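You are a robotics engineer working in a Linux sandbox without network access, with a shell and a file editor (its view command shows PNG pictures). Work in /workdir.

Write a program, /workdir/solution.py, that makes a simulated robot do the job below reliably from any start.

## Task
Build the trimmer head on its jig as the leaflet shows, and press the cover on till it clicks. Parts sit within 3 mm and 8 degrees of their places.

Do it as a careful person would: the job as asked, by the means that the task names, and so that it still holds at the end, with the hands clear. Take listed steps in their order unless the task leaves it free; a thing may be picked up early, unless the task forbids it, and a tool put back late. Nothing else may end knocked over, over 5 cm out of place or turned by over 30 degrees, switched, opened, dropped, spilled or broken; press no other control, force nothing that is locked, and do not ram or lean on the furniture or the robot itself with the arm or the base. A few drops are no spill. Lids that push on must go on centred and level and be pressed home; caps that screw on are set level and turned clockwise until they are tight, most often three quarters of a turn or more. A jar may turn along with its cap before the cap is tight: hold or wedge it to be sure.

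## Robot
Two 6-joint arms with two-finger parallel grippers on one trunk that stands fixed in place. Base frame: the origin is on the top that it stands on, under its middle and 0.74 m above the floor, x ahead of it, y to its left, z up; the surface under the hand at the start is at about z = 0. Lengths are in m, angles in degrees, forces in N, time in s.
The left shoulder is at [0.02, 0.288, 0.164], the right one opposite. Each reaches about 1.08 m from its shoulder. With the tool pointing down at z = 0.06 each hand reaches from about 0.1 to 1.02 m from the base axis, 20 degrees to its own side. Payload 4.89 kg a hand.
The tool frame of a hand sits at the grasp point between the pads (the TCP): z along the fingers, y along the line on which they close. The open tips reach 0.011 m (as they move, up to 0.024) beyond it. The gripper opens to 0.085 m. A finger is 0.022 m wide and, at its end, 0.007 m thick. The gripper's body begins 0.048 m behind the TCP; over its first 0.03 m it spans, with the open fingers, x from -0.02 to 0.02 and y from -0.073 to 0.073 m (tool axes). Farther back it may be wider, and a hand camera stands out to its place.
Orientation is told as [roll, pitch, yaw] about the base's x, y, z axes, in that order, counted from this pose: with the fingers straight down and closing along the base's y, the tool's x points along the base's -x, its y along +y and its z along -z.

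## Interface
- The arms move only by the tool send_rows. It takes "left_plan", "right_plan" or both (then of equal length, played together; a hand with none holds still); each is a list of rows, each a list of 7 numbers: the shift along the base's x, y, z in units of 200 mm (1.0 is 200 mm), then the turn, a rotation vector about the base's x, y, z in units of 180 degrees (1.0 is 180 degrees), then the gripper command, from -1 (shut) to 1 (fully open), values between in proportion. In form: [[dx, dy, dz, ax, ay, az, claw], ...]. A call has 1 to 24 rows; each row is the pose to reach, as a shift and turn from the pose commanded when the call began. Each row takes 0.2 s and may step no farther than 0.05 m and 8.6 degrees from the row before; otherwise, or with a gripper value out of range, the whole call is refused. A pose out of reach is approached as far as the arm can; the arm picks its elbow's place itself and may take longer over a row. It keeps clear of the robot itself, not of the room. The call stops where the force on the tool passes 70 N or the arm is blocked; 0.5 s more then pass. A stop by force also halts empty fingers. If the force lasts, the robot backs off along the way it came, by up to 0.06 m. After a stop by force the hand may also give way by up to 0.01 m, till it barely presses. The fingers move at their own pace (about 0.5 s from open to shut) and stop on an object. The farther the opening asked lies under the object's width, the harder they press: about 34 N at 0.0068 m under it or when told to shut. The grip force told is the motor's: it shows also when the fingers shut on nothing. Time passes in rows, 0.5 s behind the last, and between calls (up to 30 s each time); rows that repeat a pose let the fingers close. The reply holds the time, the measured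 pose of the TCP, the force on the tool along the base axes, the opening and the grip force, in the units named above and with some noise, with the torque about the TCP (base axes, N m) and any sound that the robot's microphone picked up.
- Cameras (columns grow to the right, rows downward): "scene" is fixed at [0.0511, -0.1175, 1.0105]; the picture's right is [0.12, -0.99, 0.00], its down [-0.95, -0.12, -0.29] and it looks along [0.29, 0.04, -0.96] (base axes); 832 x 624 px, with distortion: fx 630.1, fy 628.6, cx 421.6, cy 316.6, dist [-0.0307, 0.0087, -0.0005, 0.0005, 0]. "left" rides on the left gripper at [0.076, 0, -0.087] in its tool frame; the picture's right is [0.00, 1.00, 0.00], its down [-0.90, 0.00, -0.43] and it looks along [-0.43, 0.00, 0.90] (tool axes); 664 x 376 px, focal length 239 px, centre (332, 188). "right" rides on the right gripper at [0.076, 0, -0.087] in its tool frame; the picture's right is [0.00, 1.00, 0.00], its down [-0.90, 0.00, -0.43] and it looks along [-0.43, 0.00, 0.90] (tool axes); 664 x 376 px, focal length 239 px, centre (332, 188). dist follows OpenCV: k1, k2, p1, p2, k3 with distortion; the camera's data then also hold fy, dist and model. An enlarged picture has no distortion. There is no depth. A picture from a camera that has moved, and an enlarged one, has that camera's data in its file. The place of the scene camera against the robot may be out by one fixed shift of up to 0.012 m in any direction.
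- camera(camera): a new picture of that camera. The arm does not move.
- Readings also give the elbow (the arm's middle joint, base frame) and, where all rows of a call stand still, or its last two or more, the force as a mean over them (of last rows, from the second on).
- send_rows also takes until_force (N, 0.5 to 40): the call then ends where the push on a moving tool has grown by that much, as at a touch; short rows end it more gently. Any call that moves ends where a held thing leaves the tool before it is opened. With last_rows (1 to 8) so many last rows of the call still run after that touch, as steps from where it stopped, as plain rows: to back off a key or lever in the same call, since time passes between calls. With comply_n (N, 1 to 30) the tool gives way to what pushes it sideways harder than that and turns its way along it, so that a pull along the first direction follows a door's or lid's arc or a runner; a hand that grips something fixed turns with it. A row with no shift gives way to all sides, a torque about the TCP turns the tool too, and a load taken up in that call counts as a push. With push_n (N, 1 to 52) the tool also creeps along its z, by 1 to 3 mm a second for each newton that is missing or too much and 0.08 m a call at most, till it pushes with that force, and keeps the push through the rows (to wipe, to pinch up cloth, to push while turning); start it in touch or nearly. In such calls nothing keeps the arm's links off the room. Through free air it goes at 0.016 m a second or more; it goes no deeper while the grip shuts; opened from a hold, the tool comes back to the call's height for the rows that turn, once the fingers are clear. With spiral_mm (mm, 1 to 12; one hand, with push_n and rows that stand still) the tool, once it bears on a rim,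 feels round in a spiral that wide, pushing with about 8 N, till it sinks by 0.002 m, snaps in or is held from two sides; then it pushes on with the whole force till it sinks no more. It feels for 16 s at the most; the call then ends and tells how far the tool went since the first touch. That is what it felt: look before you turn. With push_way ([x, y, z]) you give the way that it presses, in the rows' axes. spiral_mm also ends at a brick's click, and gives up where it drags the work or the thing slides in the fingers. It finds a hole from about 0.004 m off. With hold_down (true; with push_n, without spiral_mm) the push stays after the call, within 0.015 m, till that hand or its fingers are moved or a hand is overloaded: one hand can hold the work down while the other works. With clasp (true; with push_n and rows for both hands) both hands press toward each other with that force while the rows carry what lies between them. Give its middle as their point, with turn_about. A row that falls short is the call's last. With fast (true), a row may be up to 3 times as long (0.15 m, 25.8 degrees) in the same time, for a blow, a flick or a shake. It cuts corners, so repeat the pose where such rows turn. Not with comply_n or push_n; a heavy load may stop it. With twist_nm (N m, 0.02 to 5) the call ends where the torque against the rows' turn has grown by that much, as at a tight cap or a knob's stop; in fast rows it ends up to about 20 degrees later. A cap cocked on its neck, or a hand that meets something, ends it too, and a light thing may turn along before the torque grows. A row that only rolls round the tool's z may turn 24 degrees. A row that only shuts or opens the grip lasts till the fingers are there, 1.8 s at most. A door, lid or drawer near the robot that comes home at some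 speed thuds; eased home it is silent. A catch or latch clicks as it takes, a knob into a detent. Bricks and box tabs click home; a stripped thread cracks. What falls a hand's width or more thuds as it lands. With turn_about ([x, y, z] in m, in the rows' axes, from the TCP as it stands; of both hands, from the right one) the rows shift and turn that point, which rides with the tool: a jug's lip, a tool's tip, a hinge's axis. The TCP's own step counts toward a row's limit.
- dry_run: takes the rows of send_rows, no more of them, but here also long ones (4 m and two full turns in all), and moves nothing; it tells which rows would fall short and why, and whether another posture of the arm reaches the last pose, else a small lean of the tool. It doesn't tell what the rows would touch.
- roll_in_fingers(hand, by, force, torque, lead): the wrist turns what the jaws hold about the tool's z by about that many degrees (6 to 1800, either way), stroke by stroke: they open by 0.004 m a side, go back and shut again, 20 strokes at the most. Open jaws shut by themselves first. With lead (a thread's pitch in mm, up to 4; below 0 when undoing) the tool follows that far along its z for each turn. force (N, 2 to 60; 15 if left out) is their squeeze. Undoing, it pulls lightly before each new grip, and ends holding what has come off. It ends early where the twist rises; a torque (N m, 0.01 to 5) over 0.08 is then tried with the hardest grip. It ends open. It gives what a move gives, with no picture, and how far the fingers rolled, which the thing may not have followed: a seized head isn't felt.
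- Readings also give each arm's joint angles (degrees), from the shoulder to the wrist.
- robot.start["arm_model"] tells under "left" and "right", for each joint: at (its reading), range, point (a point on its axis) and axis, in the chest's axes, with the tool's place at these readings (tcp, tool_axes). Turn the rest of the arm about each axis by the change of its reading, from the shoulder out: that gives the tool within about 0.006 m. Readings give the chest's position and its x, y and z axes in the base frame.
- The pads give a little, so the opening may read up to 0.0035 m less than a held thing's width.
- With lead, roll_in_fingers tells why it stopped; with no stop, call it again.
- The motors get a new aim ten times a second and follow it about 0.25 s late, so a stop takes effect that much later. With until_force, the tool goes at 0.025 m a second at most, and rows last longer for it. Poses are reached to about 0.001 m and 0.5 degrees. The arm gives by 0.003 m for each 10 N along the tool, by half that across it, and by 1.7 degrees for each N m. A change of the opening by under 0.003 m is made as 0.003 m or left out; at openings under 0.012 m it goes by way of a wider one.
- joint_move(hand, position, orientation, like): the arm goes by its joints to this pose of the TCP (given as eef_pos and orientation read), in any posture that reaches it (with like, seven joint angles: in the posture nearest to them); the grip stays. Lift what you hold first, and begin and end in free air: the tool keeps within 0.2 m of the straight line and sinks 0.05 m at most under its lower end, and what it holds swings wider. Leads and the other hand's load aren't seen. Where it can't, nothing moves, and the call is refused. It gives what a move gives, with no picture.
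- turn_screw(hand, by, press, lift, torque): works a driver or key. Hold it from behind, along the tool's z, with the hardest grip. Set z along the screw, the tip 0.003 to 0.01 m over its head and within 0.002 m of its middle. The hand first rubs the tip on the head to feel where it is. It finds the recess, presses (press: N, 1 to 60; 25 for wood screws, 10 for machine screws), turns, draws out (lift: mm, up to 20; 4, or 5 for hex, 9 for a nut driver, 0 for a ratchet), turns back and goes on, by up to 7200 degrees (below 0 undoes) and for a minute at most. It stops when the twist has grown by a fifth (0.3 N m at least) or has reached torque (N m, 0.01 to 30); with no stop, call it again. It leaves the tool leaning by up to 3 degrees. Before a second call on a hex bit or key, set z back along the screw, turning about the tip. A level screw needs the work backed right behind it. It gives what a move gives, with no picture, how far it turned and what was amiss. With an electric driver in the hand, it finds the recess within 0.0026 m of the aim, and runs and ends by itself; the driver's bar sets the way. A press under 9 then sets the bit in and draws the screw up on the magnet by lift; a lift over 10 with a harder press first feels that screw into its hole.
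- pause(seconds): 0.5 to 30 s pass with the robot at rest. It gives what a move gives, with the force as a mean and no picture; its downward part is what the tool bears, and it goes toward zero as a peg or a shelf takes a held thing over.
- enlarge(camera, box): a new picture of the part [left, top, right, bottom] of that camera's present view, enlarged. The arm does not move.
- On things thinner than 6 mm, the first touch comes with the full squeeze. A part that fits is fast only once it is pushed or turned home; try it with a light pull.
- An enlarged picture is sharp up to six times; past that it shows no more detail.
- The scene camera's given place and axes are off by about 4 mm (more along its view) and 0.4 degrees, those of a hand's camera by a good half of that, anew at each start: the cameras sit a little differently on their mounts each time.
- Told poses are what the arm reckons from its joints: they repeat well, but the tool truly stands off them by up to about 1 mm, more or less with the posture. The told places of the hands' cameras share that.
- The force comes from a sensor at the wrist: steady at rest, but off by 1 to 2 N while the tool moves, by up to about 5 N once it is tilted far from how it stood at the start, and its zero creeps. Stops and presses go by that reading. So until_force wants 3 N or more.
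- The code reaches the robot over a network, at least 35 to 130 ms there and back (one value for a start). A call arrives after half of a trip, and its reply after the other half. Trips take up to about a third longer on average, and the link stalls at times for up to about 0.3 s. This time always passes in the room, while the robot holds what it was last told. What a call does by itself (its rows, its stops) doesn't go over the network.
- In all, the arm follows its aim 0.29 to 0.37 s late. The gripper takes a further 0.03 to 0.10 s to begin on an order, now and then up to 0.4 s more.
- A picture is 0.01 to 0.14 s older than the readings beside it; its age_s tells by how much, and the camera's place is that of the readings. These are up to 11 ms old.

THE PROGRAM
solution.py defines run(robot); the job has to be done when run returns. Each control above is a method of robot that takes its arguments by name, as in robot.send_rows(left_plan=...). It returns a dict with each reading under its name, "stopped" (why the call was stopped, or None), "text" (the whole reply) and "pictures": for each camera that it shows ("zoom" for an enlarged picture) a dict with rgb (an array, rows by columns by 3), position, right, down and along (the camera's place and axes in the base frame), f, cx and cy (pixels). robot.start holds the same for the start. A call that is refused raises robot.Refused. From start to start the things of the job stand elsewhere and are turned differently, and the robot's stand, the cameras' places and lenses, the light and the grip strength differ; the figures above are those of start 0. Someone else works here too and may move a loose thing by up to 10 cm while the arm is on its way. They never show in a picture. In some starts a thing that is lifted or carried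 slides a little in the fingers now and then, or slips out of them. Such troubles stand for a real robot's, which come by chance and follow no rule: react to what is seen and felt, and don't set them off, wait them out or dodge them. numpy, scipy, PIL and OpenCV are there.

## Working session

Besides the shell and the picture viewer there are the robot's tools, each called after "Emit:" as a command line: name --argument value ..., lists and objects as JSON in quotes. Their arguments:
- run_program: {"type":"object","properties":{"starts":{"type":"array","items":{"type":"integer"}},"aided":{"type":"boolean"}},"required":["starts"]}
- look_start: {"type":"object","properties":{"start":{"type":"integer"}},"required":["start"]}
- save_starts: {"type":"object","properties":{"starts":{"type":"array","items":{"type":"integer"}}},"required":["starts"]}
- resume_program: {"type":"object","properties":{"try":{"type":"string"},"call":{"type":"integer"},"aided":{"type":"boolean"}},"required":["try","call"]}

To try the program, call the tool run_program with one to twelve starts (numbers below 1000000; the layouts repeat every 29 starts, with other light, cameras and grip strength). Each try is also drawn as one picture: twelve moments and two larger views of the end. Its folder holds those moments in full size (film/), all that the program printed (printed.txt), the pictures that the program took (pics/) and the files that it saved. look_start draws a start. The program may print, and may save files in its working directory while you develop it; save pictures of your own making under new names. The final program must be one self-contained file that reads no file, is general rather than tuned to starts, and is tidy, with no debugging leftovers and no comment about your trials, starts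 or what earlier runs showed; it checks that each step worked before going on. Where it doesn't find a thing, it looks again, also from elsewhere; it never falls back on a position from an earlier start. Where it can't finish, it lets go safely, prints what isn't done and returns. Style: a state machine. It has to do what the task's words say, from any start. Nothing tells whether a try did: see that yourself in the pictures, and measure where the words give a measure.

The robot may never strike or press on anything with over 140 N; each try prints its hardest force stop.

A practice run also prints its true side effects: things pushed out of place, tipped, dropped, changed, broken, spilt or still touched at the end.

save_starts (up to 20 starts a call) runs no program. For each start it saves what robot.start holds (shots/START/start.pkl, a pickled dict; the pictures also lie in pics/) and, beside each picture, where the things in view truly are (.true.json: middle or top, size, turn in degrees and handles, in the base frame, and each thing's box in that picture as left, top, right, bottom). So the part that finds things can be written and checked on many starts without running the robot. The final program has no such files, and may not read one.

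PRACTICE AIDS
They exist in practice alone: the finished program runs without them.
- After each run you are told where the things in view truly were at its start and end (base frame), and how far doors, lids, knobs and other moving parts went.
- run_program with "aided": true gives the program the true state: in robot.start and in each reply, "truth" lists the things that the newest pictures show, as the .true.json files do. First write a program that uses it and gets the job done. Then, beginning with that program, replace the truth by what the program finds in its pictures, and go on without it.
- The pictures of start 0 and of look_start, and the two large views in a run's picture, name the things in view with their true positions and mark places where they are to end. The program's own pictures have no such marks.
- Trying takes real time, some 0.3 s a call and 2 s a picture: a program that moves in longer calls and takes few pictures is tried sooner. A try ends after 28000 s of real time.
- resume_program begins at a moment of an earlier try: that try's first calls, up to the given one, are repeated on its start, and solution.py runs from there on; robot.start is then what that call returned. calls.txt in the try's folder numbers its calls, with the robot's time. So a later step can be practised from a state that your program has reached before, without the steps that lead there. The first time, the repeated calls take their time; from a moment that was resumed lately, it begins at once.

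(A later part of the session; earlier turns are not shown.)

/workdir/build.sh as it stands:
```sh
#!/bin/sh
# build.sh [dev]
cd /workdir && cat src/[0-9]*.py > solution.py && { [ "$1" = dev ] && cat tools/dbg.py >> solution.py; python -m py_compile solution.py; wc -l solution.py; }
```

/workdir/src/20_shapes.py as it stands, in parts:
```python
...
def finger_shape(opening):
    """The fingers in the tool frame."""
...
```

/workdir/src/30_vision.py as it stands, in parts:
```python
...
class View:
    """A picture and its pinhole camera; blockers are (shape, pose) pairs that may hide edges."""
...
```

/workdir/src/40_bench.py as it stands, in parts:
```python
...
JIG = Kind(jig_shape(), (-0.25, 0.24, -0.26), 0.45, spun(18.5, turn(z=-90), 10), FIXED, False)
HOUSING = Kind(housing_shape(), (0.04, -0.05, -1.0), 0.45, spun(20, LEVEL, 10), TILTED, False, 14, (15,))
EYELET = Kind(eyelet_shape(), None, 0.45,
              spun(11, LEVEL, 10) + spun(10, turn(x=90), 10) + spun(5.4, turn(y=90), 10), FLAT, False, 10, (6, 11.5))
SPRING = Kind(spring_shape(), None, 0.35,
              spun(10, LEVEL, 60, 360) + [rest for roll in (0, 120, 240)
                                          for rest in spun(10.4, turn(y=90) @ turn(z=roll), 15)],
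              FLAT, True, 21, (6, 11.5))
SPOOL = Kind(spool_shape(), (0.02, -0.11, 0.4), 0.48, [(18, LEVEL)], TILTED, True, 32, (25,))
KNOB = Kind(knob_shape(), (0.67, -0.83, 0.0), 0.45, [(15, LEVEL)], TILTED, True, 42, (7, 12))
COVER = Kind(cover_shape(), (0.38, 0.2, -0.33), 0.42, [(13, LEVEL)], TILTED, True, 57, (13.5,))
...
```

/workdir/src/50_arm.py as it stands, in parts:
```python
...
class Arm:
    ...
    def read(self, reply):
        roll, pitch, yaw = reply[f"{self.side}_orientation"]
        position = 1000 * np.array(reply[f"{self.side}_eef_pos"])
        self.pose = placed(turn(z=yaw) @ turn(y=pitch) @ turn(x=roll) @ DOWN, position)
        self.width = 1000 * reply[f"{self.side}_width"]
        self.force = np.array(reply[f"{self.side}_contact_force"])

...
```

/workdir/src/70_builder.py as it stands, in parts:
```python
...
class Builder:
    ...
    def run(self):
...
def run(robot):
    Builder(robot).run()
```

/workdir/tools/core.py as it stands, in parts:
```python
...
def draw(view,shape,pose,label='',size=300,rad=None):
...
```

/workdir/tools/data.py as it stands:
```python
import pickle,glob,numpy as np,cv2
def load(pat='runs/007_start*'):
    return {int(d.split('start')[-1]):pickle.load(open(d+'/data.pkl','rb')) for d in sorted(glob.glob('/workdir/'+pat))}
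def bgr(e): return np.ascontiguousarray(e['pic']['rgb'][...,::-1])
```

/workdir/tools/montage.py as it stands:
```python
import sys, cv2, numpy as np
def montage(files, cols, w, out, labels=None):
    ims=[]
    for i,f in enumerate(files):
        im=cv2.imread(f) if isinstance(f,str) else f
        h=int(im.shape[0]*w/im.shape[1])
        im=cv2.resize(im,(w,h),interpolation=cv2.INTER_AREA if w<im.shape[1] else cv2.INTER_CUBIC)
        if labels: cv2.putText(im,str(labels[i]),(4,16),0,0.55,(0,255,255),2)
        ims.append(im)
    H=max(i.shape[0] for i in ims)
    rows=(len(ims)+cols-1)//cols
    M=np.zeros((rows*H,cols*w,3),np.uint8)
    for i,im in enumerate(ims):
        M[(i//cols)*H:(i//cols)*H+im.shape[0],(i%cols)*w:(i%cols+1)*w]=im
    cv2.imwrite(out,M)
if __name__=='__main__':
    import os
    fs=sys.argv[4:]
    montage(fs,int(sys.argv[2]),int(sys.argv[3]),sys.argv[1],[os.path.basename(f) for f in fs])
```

```bash
cd /workdir
grep -n "" runs/008_start44/log.txt | sed -n 1,125p | cut -c1-190
```

```text
1:   0.0 RISE housing left cpu 0
2:   1.3    l n2  at [677.1 346.2 349.9] rv[0. 0. 0.] err[-0.3  0.2 -0.1] w 85.3 F[ 0.  -0.6 -0.3]  
3:   2.5    r n2  at [ 578.8 -195.9  350.4] rv[ 0.  -0.1  0. ] err[0.1 0.2 0.4] w 85.3 F[ 0.4 -0.2 -0.7]  
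4:   2.5 SEARCH housing left cpu 0
5:   5.0    l n8  at [391.5 189.7 420.9] rv[-0.1 10.8  0. ] err[-0.4  0.2 -0.2] w 85.3 F[ 0.6 -0.7  0.3]  
6:   6.3    l n3  at [392.  189.7 420.8] rv[-0.2 10.9  0. ] err[ 0.1  0.2 -0.3] w 85.3 F[ 0.7 -0.6  0.1]  
7:   6.3    fit#0 calibrate fingers 0.91 mid[393.8 191.  416.8] lean 10.9 yaw 180.0 d[ 0.8  1.3 -9.5]
8:   8.4    r n5  at [ 393.1 -190.1  420.6] rv[-0.2 10.7  0. ] err[ 0.1  0.2 -0.3] w 85.3 F[ 0.4 -0.9  0.1]  
9:   9.7    r n3  at [ 393.2 -190.1  420.6] rv[ 0.  10.9  0. ] err[ 0.2  0.2 -0.3] w 85.3 F[ 0.8 -1.2  0. ]  
10:   9.7    fit#1 calibrate fingers 0.94 mid[ 393.4 -189.2  420.2] lean 10.8 yaw -180.0 d[-0.9  1.3 -5.2]
11:   9.7    fit#2 identify jig 0.69 mid[374.8  50.1  29.3] lean 0.2 yaw -0.1 d[ 21.  -11.9   0.8]
12:   9.7    fit#3 identify housing 0.70 mid[455.2 264.8  30.2] lean 0.2 yaw 42.5 d[ 1.1  0.6 -0.6]
13:   9.7    fit#4 identify spool 0.72 mid[424.8 -90.3  28.4] lean 0.2 yaw 0.0 d[-2.   2.8 -0.4]
14:   9.7    fit#5 identify knob 0.78 mid[ 324.4 -260.7   26. ] lean 0.2 yaw 0.0 d[-1.6 -1.6 11. ]
15:   9.7    fit#6 identify knob 0.78 mid[ 324.4 -260.7   26.1] lean 0.2 yaw 0.0 d[-1.8 -3.   0.3]
16:   9.7    fit#7 identify cover 0.59 mid[ 459.7 -246.1   20.8] lean 10.0 yaw 0.4 d[14.1 -5.2 -3. ]
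17:   9.7    fit#8 identify spring 0.48 mid[245.2  64.   10. ] lean 1.1 yaw 0.1 d[-1.3 -2.1 -0. ]
18:   9.7    fit#9 identify spring 0.42 mid[247.1  58.6  20.7] lean 0.3 yaw 4.6 d[-1.2 -2.1 -0.1]
19:   9.7    fit#10 identify eyelet 0.77 mid[303.  297.9  21.9] lean 0.5 yaw 10.0 d[-0.1 -0.8  0.1]
20:   9.7    fit#11 identify eyelet 0.73 mid[231.1 161.4  10.1] lean 89.7 yaw 71.9 d[-1.8 -3.7 -0.9]
21:   9.7 INSPECT housing left cpu 5
22:  17.2    r n6  at [ 379.7 -400.3  329.9] rv[0.2 0.2 0.1] err[-0.3 -0.3 -0.1] w 85.3 F[ 0.9 -0.2 -0.3]  
23:  18.5    r n3  at [ 379.9 -400.7  329.9] rv[0.2 0.  0.1] err[-0.1 -0.7 -0.1] w 85.3 F[ 0.6  0.4 -0.5]  
24:  20.9    l n8  at [455.2 264.9 115.4] rv[ 0.2  0.4 -0.1] err[-0.   0.1  0.2] w 85.3 F[-0.2 -0.4  0.3]  
25:  22.2    l n3  at [455.  264.9 115.5] rv[-0.  -0.1 -0.1] err[-0.2  0.1  0.3] w 85.3 F[-0.1 -0.6  0.4]  
26:  22.2    fit#12 identify housing 0.70 mid[455.2 265.   29.8] lean 0.1 yaw 42.5 d[ 0.2  0.3 -1. ]
27:  22.2 GRASP housing left cpu 5
28:  22.2    grips [(np.float64(0.3), 'fit', 34, '[455.2 265.   49.3] rv[  0.   -0.  -47.5]'), (np.float64(0.9), 'fit', 27, '[455.2 265.   49.3] rv[  0.   -0.  -47.5]')]
29:  24.3    l n2  at [455.  264.9 115.4] rv[-0.  -0.1 -0.1] err[-0.2  0.1  0.1] w 34.4 F[-0.1 -0.7 -0.1]  
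30:  26.4    l n7  at [455.4 264.9  86.8] rv[ -0.1   0.  -47.7] err[ 0.2 -0.1  0.5] w 34.4 F[ 0.1 -0.4  0. ]  
31:  27.7    l n3  at [455.4 264.8  86.9] rv[ -0.1  -0.1 -47.7] err[ 0.2 -0.2  0.6] w 34.4 F[ 0.  -0.5  0.2]  
32:  27.7    fit#13 track housing 0.62 mid[455.  265.6  30. ] lean 0.1 yaw 42.5 d[-0.2  0.6  0.2]
33:  28.9    l n1  at [454.3 265.3  86.6] rv[ -0.1  -0.1 -47.7] err[-0.7 -0.3  0.1] w 34.4 F[ 0.2 -0.4  0.2]  
34:  31.6    l n10 {'until_force': 6} at [455.2 265.3  49.6] rv[ -0.1   0.  -47.7] err[ 0.2 -0.3  0.1] w 34.4 F[ 0.7 -0.4 -0.1]  
35:  31.6    fit#14 track housing 0.59 mid[455.2 265.5  29.9] lean 0.0 yaw 42.5 d[ 0.2 -0.1 -0.1]
36:  33.4    l n2  at [455.2 265.3  49.6] rv[ -0.1  -0.1 -47.1] err[ 0.2 -0.3  0.1] w 13.9 F[ 0.   0.  -0.3]  
37:  33.4 INSERT housing left cpu 6
38:  34.5    l n2  at [455.  265.3  99.1] rv[ -0.1   0.  -47.2] err[ 0.  -0.3 -0.5] w 13.9 F[ 0.1 -0.8 -0.9]  
39:  37.0    l n8  at [374.1  50.1  99.4] rv[-0.1  0.1  0. ] err[-0.1  0.  -0.2] w 13.9 F[-0.4 -0.1 -0.5]  
40:  38.4    l n3  at [374.2  50.4  98.2] rv[-0.1  0.1  0. ] err[ 0.   0.3 -0.4] w 13.9 F[-0.3  0.  -0.7]  
41:  38.4    fit#15 sight_load housing 0.57 mid[374.7  50.1  79. ] lean 0.1 yaw 89.7 d[-0.1  0.  -0. ]
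42:  38.4    fit#16 track jig 0.63 mid[374.9  49.7  28.9] lean 0.2 yaw -0.0 d[ 0.1 -0.4 -0.4]
43:  39.8    l n1  at [374.2  50.4  98.3] rv[-0.1  0.1  0. ] err[-0.1  0.7 -0.2] w 13.9 F[-0.6  0.1 -0.6]  
44:  42.0    l n7 {'until_force': 6} at [374.2  49.6  77.3] rv[-0.1  0.1  0.5] err[-0.1 -0.1  3.4] w 13.9 F[-0.3 -0.8  1.1] stopped in row 7 (left hand): the force on the tool changed by as 
45:  42.0 RELEASE housing left cpu 6
46:  43.4    l n2  at [374.2  49.6  77.2] rv[-0.1  0.1  0.5] err[ 0.   0.  -0.1] w 23.6 F[-0.2 -0.4  0.5]  
47:  44.3    l n1  at [374.2  49.3 114.2] rv[-0.1  0.1  0.5] err[ 0.  -0.3  0.2] w 23.6 F[ 0.3 -0.8 -0.2]  
48:  44.3 CHECK housing left cpu 6
49:  45.6    l n3  at [374.8  49.5 142.5] rv[ 0.4 -0.  -0.2] err[ 0.  -0.1 -0.3] w 23.6 F[-0.5 -0.8  0.1]  
50:  47.4    l n2  at [374.9  49.5 142.4] rv[ 0.4 -0.  -0.2] err[ 0.1 -0.1 -0.3] w 85.3 F[-0.4 -0.8 -0.1]  
51:  47.4    fit#17 track housing 0.63 mid[374.7  49.6  57.9] lean 0.1 yaw 90.2 d[-0.2 -0.2 -0.5]
52:  47.4 ## the housing is in place
53:  47.4 INSPECT first eyelet left cpu 6
54:  50.0    l n8  at [303.  297.3 106.3] rv[ 0.2 -0.1 -0.2] err[-0.  -0.6 -0.6] w 85.3 F[-0.2 -0.8  0.2]  
55:  50.0    fit#18 identify eyelet 0.76 mid[303.1 297.6  21.5] lean 0.4 yaw 9.8 d[-0.1 -0.3  0.1]
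56:  50.0 GRASP first eyelet left cpu 7
57:  50.0    grips [(np.float64(0.9), 'fit', 30, '[303.1 297.6  41. ] rv[  0.   -0.  -80.2]'), (np.float64(1.3), 'fit', 30, '[303.1 297.6  41. ] rv[-0.  -0.  99.8]')]
58:  52.1    l n2  at [303.  297.3 106.3] rv[ 0.3 -0.1 -0.2] err[-0.  -0.4 -0.4] w 30.4 F[-0.1 -0.7  0.1]  
59:  55.1    l n11  at [303.5 297.7  84.2] rv[  0.1  -0.1 -80.5] err[0.4 0.1 0.5] w 30.4 F[-0.5 -0.8  0. ]  
60:  56.4    l n3  at [303.5 297.7  68.9] rv[  0.1  -0.1 -80.4] err[ 0.4  0.1 -0.1] w 30.4 F[-0.2  0.2  0.4]  
61:  56.4    fit#19 track eyelet 0.70 mid[303.4 299.6  21.7] lean 0.2 yaw 10.0 d[0.3 2.  0.3]
62:  57.5    l n1  at [303.3 300.1  69. ] rv[  0.1  -0.1 -80.3] err[-0.1  0.5 -0.3] w 30.4 F[-0.4 -0.9  0.6]  
63:  59.6    l n7 {'until_force': 6} at [303.5 299.9  41.3] rv[  0.    0.  -79.9] err[0.1 0.3 0.1] w 30.4 F[ 0.3 -0.5  0.5]  
64:  59.6    fit#20 track eyelet 0.74 mid[303.5 299.4  21.7] lean 0.3 yaw 10.0 d[ 0.  -0.2 -0. ]
65:  61.1    l n2  at [303.4 299.9  41.3] rv[  0.    0.  -79.9] err[-0.   0.3  0.1] w 9.9 F[ 0.2 -0.9  0.5]  
66:  61.1 INSERT first eyelet left cpu 7
67:  62.5    l n3  at [303.5 299.6 115.3] rv[ -0.1   0.1 -79.9] err[0.1 0.  0.7] w 9.9 F[-0.2 -0.5 -0.2]  
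68:  65.4    l n11  at [372.6  92.9 116.6] rv[-0.3  0.2  0.3] err[-0.2 -0.2 -0. ] w 9.9 F[-0.5 -0.2  0.5]  
69:  66.8    l n3  at [372.8  93.  116.8] rv[-0.3  0.2  0.2] err[-0.  -0.1  0.2] w 9.9 F[-0.4 -0.2  0.1]  
70:  66.8    fit#21 sight_load eyelet 0.53 mid[382.   93.1  89.1] lean 5.9 yaw 90.5 d[ 7.2  0.2 -7.9]
71:  66.8    fit#22 track housing 0.52 mid[374.6  49.8  58.1] lean 0.2 yaw 90.3 d[-0.   0.2  0.2]
72:  68.1    l n1  at [368.6  93.2 116.5] rv[-0.3  6.1  0.2] err[ 0.3 -0.2 -0.2] w 9.9 F[ 0.3 -1.2 -0.1]  
73:  69.8    l n8 {'until_force': 6} at [368.3  93.1 105.1] rv[-0.3  6.1  0.2] err[-0.  -0.3 18. ] w 9.9 F[ 0.7 -1.1  1.5] stopped in row 6 (left hand): the force on the tool changed by as m
74:  69.8 ## insert: the first eyelet stopped 14.0 mm over its seat
75:  70.8    l n1  at [368.1  93.4 123.7] rv[-0.3  6.   0.2] err[-0.2  0.3  0.2] w 9.9 F[-0.1 -0.3 -0.4]  
76:  72.1    l n3  at [368.   93.2 125.6] rv[-0.3  6.1  0.2] err[-0.3 -0.2  0.1] w 9.9 F[-0.2 -0.1 -0.3]  
77:  72.1    fit#23 sight_load eyelet 0.57 mid[375.2  93.4  94.1] lean 0.9 yaw 90.5 d[ 1.1  0.  -3.6]
78:  72.1    fit#24 track housing 0.54 mid[374.6  49.7  58.4] lean 0.1 yaw 90.4 d[-0.  -0.1  0.3]
79:  73.5    l n1  at [368.   93.2 125.6] rv[-0.6  6.7  0.2] err[ 0.4 -0.1  0.1] w 9.9 F[-0.3 -0.7 -0.2]  
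80:  75.5    l n9 {'until_force': 6} at [367.9  93.5 107.1] rv[-0.6  6.7  0.2] err[ 0.3  0.2 16. ] w 9.9 F[ 0.7 -0.7  0.7] stopped in row 7 (left hand): the force on the tool changed by as m
81:  75.5 ## insert: the first eyelet stopped 12.1 mm over its seat
82:  76.4    l n1  at [367.7  93.4 127.4] rv[-0.5  7.1  0.2] err[-0.2 -0.1 -0.1] w 9.9 F[ 0.  -1.1 -0.5]  
83:  77.8    l n3  at [367.8  93.7 129.2] rv[-0.5  7.1 -0.3] err[ 0.2  0.4 -0.3] w 9.9 F[ 0.  -0.4 -0.2]  
84:  77.8    fit#25 sight_load eyelet 0.57 mid[374.6  93.6  97.1] lean 0.5 yaw 90.0 d[ 0.4  0.  -0.4]
85:  77.8    fit#26 track housing 0.55 mid[374.5  50.   58.3] lean 0.1 yaw 90.4 d[-0.1  0.3 -0.1]
86:  79.1    l n1  at [367.9  93.9 129.2] rv[-0.8  7.8  0.3] err[ 0.4  0.3 -0.2] w 9.9 F[ 0.  -0.7  0. ]  
87:  81.3    l n10 {'until_force': 6} at [367.7  93.7 107.3] rv[-0.8  7.7  0.2] err[ 0.2  0.1 15.8] w 9.9 F[ 0.9 -1.1  0.8] stopped in row 8 (left hand): the force on the tool changed by as 
88:  81.3 ## insert: the first eyelet stopped 11.8 mm over its seat
89:  81.3 SET_DOWN first eyelet left cpu 8
90:  82.6    l n1  at [367.4  93.6 128. ] rv[-0.8  7.8  0.2] err[-0.3 -0.1 -0. ] w 9.9 F[ 0.1 -1.  -0.1]  
91:  83.9    l n3  at [372.9 180.1 128. ] rv[-0.4  7.6 -0.3] err[-0.4  0.  -0. ] w 9.9 F[ 0.1 -0.9  0. ]  
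92:  85.5    l n4  at [373.  180.3  68.8] rv[-0.4  7.6 -0.3] err[-0.3  0.2 -0.2] w 9.9 F[ 0.2 -0.5  0.1]  
93:  87.4    l n5 {'until_force': 6} at [373.2 180.   49.2] rv[-0.3  7.7  0.1] err[-0.1 -0.1 -0.8] w 9.9 F[-0.4 -0.4  0.1]  
94:  88.7    l n2  at [373.  180.1  50.1] rv[-0.3  7.7  0.2] err[-0.3  0.   0.1] w 20.1 F[ 0.1 -0.3  0.2]  
95:  89.7    l n1  at [372.9 180.2  64.9] rv[-0.3  7.6  0.2] err[-0.4  0.1 -0.5] w 20.1 F[ 0.3 -0.5 -0.9]  
96:  89.7 INSPECT first eyelet left cpu 8
97:  90.6    l n1  at [372.7 180.2  85.8] rv[-0.3  7.6  0.2] err[-0.5  0.1  0. ] w 20.1 F[-0.1 -0.5  0. ]  
98:  92.2    l n4  at [380.  179.3 101.9] rv[0.  0.  0.2] err[ 0.1 -0.8  0.3] w 20.1 F[ 0.4 -0.9  0. ]  
99:  93.7    l n2  at [380.  179.3 101.9] rv[0.  0.  0.2] err[ 0.1 -0.6  0.2] w 85.3 F[ 0.5 -0.9  0.1]  
100:  93.7    fit#27 identify eyelet 0.74 mid[369.8 179.6  21.8] lean 0.3 yaw 90.1 d[-8.  -0.4  0.4]
101:  93.7 GRASP first eyelet left cpu 8
102:  93.7    grips [(np.float64(0.1), 'fit', 30, '[369.8 179.6  41.3] rv[ 0.  -0.   0.1]'), (np.float64(0.7), 'fit', 23, '[369.8 179.6  41.3] rv[ 0.  -0.   0.1]')]
103:  95.9    l n2  at [380.  179.3 101.8] rv[0.  0.  0.2] err[ 0.1 -0.6  0.1] w 30.4 F[ 0.5 -1.  -0.2]  
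104:  96.9    l n1  at [369.3 179.4  83.9] rv[0.  0.  0.2] err[-0.5 -0.2  0.2] w 30.4 F[ 0.3 -0.3  0.7]  
105:  98.2    l n3  at [369.8 179.4  69. ] rv[0.  0.  0.2] err[ 0.  -0.2 -0.3] w 30.4 F[ 0.  -0.8 -0.2]  
106:  98.2    fit#28 track eyelet 0.79 mid[369.8 179.8  21.7] lean 0.2 yaw 90.1 d[ 0.   0.2 -0.1]
107:  99.3    l n1  at [369.8 179.4  69.1] rv[ 0.   0.  -0.3] err[ 0.  -0.4 -0.1] w 30.4 F[ 0.1 -0.8  0.1]  
108: 101.6    l n8 {'until_force': 6} at [369.9 179.2  41. ] rv[ 0.   0.  -0.3] err[ 0.1 -0.6 -0.2] w 30.4 F[-0.5 -0.2  0.4]  
109: 101.6    fit#29 track eyelet 0.76 mid[369.6 179.9  22. ] lean 0.1 yaw 90.0 d[-0.2  0.1  0.3]
110: 103.1    l n2  at [369.9 179.2  41. ] rv[0.  0.  0.2] err[ 0.1 -0.6 -0.2] w 9.9 F[-0.5  0.3  1. ]  
111: 103.1 INSERT first eyelet left cpu 9
112: 104.7    l n3  at [370.3 180.3 114.7] rv[0.  0.  0.2] err[0.5 0.5 0. ] w 9.9 F[ 0.7 -0.3 -0.4]  
113: 106.4    l n5  at [374.7  93.3 116.9] rv[0.  0.  0.2] err[-0.1 -0.3  0.2] w 9.9 F[ 0.3 -0.4 -0.2]  
114: 106.4    fit#30 sight_load eyelet 0.56 mid[381.7  93.7  89.3] lean 6.3 yaw 90.3 d[ 7.7  0.2 -8.3]
115: 106.4    fit#31 track housing 0.52 mid[374.6  50.2  58.1] lean 0.2 yaw 90.5 d[ 0.   0.1 -0.3]
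116: 107.7    l n1  at [370.2  93.9 116.8] rv[-0.   6.3  0.2] err[0.  0.3 0.1] w 9.9 F[ 0.3 -0.8 -0.3]  
117: 109.5    l n8 {'until_force': 6} at [370.3  94.  104.7] rv[-0.   6.3  0.2] err[ 0.1  0.4 17.8] w 9.9 F[ 0.2 -0.8  1.1] stopped in row 6 (left hand): the force on the tool changed by as 
118: 109.5 ## insert: the first eyelet stopped 13.8 mm over its seat
119: 110.4    l n1  at [369.7  93.4 123.4] rv[-0.   6.3  0.2] err[-0.6 -0.6  0.1] w 9.9 F[ 0.3 -1.   0.1]  
120: 111.8    l n3  at [370.7  93.2 125.1] rv[-0.   6.3  0.7] err[ 0.5 -0.4 -0.2] w 9.9 F[ 0.6 -0.6 -0.4]  
121: 111.8    fit#32 sight_load eyelet 0.56 mid[376.   93.2  95.9] lean 1.1 yaw 90.8 d[ 1.1  0.  -1.3]
122: 111.8    fit#33 track housing 0.53 mid[374.8  49.8  58.3] lean 0.1 yaw 90.6 d[ 0.3 -0.4  0.2]
123: 113.1    l n1  at [370.   93.2 125.1] rv[-0.2  7.5  0.6] err[ 0.1  0.  -0.1] w 9.9 F[ 0.5 -0.6  0. ]  
124: 115.3    l n10 {'until_force': 6} at [370.   93.1 104.5] rv[-0.2  7.4  0.6] err[ 0.1 -0.1 16.1] w 9.9 F[ 0.4 -1.5  0.8] stopped in row 8 (left hand): the force on the tool changed by as
125: 115.3 ## insert: the first eyelet stopped 12.1 mm over its seat
```

View /workdir/runs/008_start0/film.png

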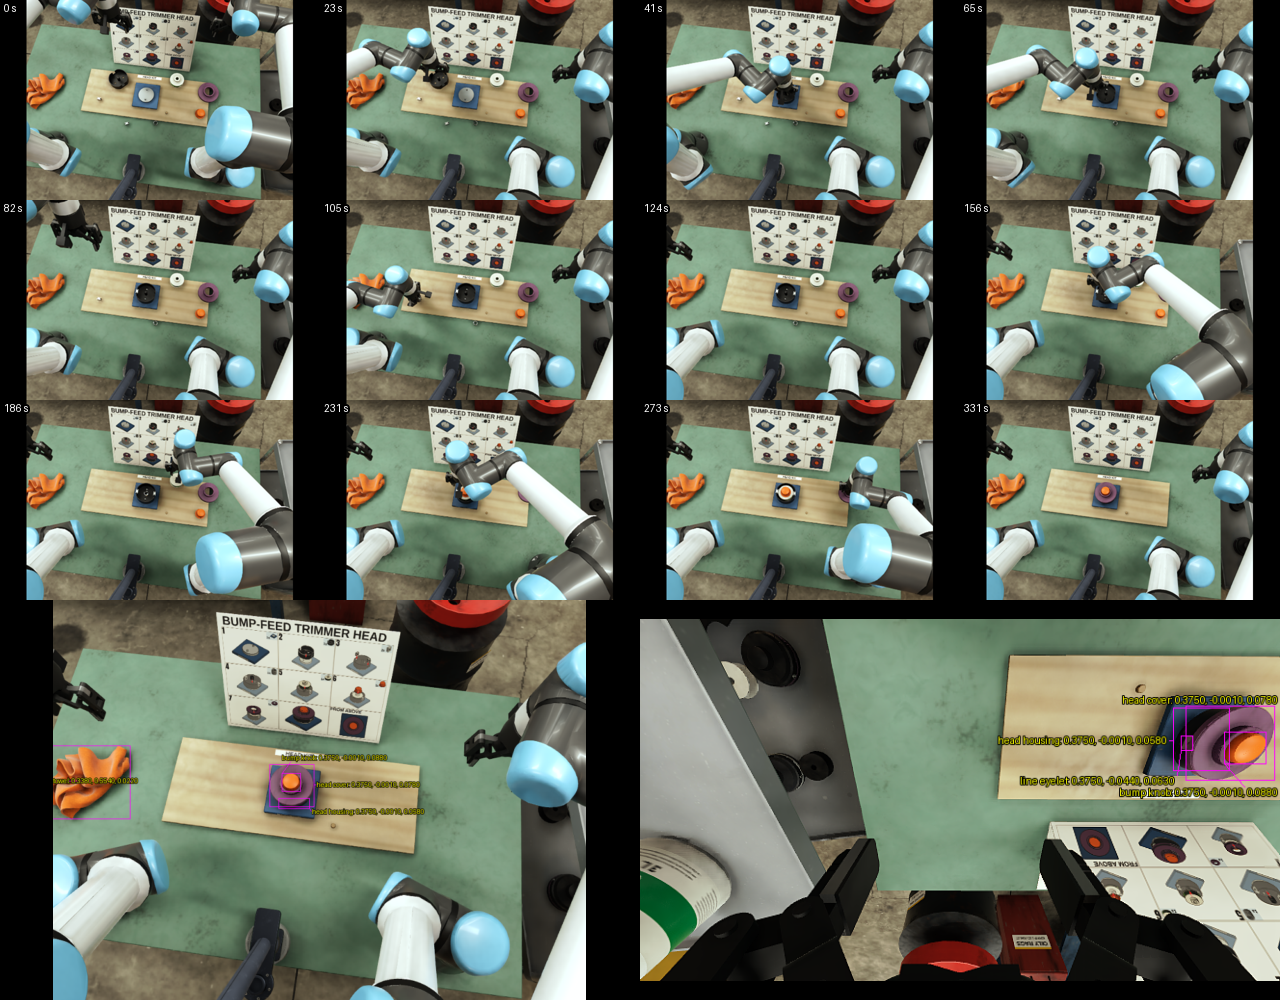

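```bash
cd /workdir && cat > tools/fits.py <<'EOF'
exec(open('/workdir/tools/core.py').read())
import pickle
KINDS=dict(jig=JIG,housing=HOUSING,eyelet=EYELET,spring=SPRING,spool=SPOOL,knob=KNOB,cover=COVER)
def fits(run): return pickle.load(open(glob.glob(f'/workdir/runs/{run}')[0]+'/fits.pkl','rb'))
def shape_of(f): return KINDS[f['name']].shape if f['name'] in KINDS else finger_shape(f['width'])
def fview(f): return View(cv2.imdecode(f['img'],1),f['camera'],f['focal'],f['centre'],[(KINDS[n].shape if n in KINDS else finger_shape(n),p) for n,p in f['blockers']])
def show(run,ids,size=400,rad=None,pose='pose'):
    F=fits(run)
    return [draw(fview(F[i]),shape_of(F[i]),F[i]['pose'] if pose=='pose' else F[i]['guesses'][0],f"{run[-4:]} #{i} {F[i]['who']} {F[i]['score']:.2f}",size,rad) for i in ids]
if __name__=='__main__' and len(sys.argv)>2 and sys.argv[0].endswith('fits.py'):
    ims=[]
    for a in sys.argv[1:]:
        if '_' in a: run=a
        else: ims+=show(run,[int(a.rstrip('g'))],pose='guess' if a.endswith('g') else 'pose')
    montage(ims,min(4,len(ims)),401,'/workdir/scratch/m2.png')
EOF
python tools/fits.py 008_start44 20 21 21g 22 23 25 29 30; for s in 0 42; do grep -E "sight_load|## |INSERT" runs/008_start$s/log.txt | head -36 | cut -c1-150; done
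```

```text
  33.4 INSERT housing left cpu 7
  37.8    fit#19 sight_load housing 0.66 mid[376.8  -0.4  77.9] lean 0.1 yaw 89.8 d[ 0.1  0.  -0.1]
  46.6 ## the housing is in place
  59.9 INSERT first eyelet left cpu 8
  65.1    fit#25 sight_load eyelet 0.53 mid[376.5  43.7  95.7] lean 0.3 yaw 90.2 d[ 0.2 -0.  -2. ]
  74.4 ## the first eyelet is in place
  76.8 ## inspect: the second eyelet is not where it was
 105.3 INSERT second eyelet left cpu 11
 111.1    fit#34 sight_load eyelet 0.61 mid[376.4 -43.3  97.3] lean 0.3 yaw -89.6 d[ 0.1 -0.  -0.2]
 120.7 ## the second eyelet is in place
 137.3 INSERT spring right cpu 13
 141.1    fit#41 sight_load spring 0.50 mid[377.6  -0.7  96.6] lean 1.0 yaw -126.2 d[ 1.1 -0.  -2.4]
 152.1 ## check: the spring sits 2.9 mm off its seat
 166.2 INSERT spring right cpu 16
 170.8    fit#48 sight_load spring 0.51 mid[375.5  -0.5 100.1] lean 1.8 yaw -77.5 d[-0.6  0.   0.5]
 181.9 ## the spring is in place
 192.3 INSERT spool right cpu 17
 196.2    fit#55 sight_load spool 0.66 mid[375.4  -0.8 105.7] lean 0.2 yaw -0.3 d[-0.  -0.  -0.3]
 205.8 ## the spool is in place
 218.3 INSERT knob right cpu 18
 222.8    fit#61 sight_load knob 0.67 mid[375.6  -1.5 112.5] lean 0.2 yaw 0.0 d[ 0.   0.  -0.1]
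 231.5 ## the knob is in place
 244.2 INSERT cover right cpu 19
 245.9 ## insert: the cover slipped out of the fingers
 273.1 INSERT cover right cpu 21
 274.9 ## insert: the cover slipped out of the fingers
 302.7 INSERT cover right cpu 22
 308.7    fit#80 sight_load cover 0.59 mid[375.   -1.  121.2] lean 0.9 yaw -0.2 d[ 0.  -0.   0.1]
 327.5 ## the cover is in place
 331.0 ## the head is built and its cover has clicked
  33.7 INSERT housing left cpu 6
  38.5    fit#16 sight_load housing 0.51 mid[376.9   0.7  78.7] lean 0.1 yaw 90.1 d[-0.1  0.   0. ]
  47.9 ## the housing is in place
  60.3 INSERT first eyelet left cpu 7
  64.9    fit#22 sight_load eyelet 0.45 mid[382.   43.8  89.2] lean 5.9 yaw 90.2 d[ 7.1  0.3 -7.5]
  68.2 ## insert: the first eyelet stopped 14.9 mm over its seat
  70.6    fit#24 sight_load eyelet 0.57 mid[376.7  43.9  93.8] lean 2.5 yaw 90.0 d[ 2.4  0.  -2.9]
  74.2 ## insert: the first eyelet stopped 11.7 mm over its seat
  76.7    fit#26 sight_load eyelet 0.56 mid[374.7  44.4  97.2] lean 0.1 yaw 90.6 d[-0.1 -0.   0.1]
  80.5 ## insert: the first eyelet stopped 11.8 mm over its seat
 103.5 INSERT first eyelet left cpu 9
 106.8    fit#31 sight_load eyelet 0.48 mid[381.3  43.9  87.1] lean 4.9 yaw 90.6 d[  6.4   0.4 -10.3]
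 110.0 ## insert: the first eyelet stopped 13.8 mm over its seat
 112.5    fit#33 sight_load eyelet 0.50 mid[377.5  43.9  97.8] lean 12.7 yaw 90.8 d[2.9 0.  0.9]
 116.6 ## insert: the first eyelet stopped 12.2 mm over its seat
 119.1    fit#35 sight_load eyelet 0.56 mid[375.   44.2  96.3] lean 1.2 yaw 90.2 d[ 0.5  0.1 -0.5]
 123.0 ## insert: the first eyelet stopped 11.2 mm over its seat
 146.4 INSERT first eyelet left cpu 11
 149.7    fit#40 sight_load eyelet 0.47 mid[380.5  44.5  86.1] lean 5.3 yaw 90.2 d[  6.4   0.3 -10.6]
 152.9 ## insert: the first eyelet stopped 13.3 mm over its seat
 155.3    fit#42 sight_load eyelet 0.47 mid[375.6  44.2  95.8] lean 0.9 yaw 90.3 d[ 1.1 -0.1 -1.4]
 159.2 ## insert: the first eyelet stopped 11.8 mm over its seat
 161.7    fit#44 sight_load eyelet 0.49 mid[376.8  43.9  99.9] lean 13.5 yaw 90.4 d[1.6 0.  2.6]
 165.7 ## insert: the first eyelet stopped 11.7 mm over its seat
 192.2 INSERT first eyelet right cpu 13
 195.8    fit#49 sight_load eyelet 0.51 mid[374.7  43.7  96.8] lean 0.5 yaw 90.1 d[ 0.3 -0.  -0.3]
 205.7 ## the first eyelet is in place
 224.4 INSERT second eyelet left cpu 14
 230.3    fit#55 sight_load eyelet 0.50 mid[383.4 -42.3  89.5] lean 6.3 yaw 90.9 d[ 7.5  0.4 -8.1]
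 233.6 ## insert: the second eyelet stopped 13.9 mm over its seat
 236.0    fit#57 sight_load eyelet 0.54 mid[377.6 -43.   96.1] lean 1.9 yaw 91.1 d[ 1.4  0.1 -1.6]
 239.9 ## insert: the second eyelet stopped 12.0 mm over its seat
 242.3    fit#59 sight_load eyelet 0.53 mid[377.  -42.9  96.3] lean 0.6 yaw 91.4 d[ 0.7  0.  -0.9]
 246.2 ## insert: the second eyelet stopped 11.1 mm over its seat
 270.2 INSERT second eyelet left cpu 16
 275.1    fit#64 sight_load eyelet 0.48 mid[383.2 -43.3  89.2] lean 6.1 yaw 91.4 d[ 7.4  0.4 -7.9]
```

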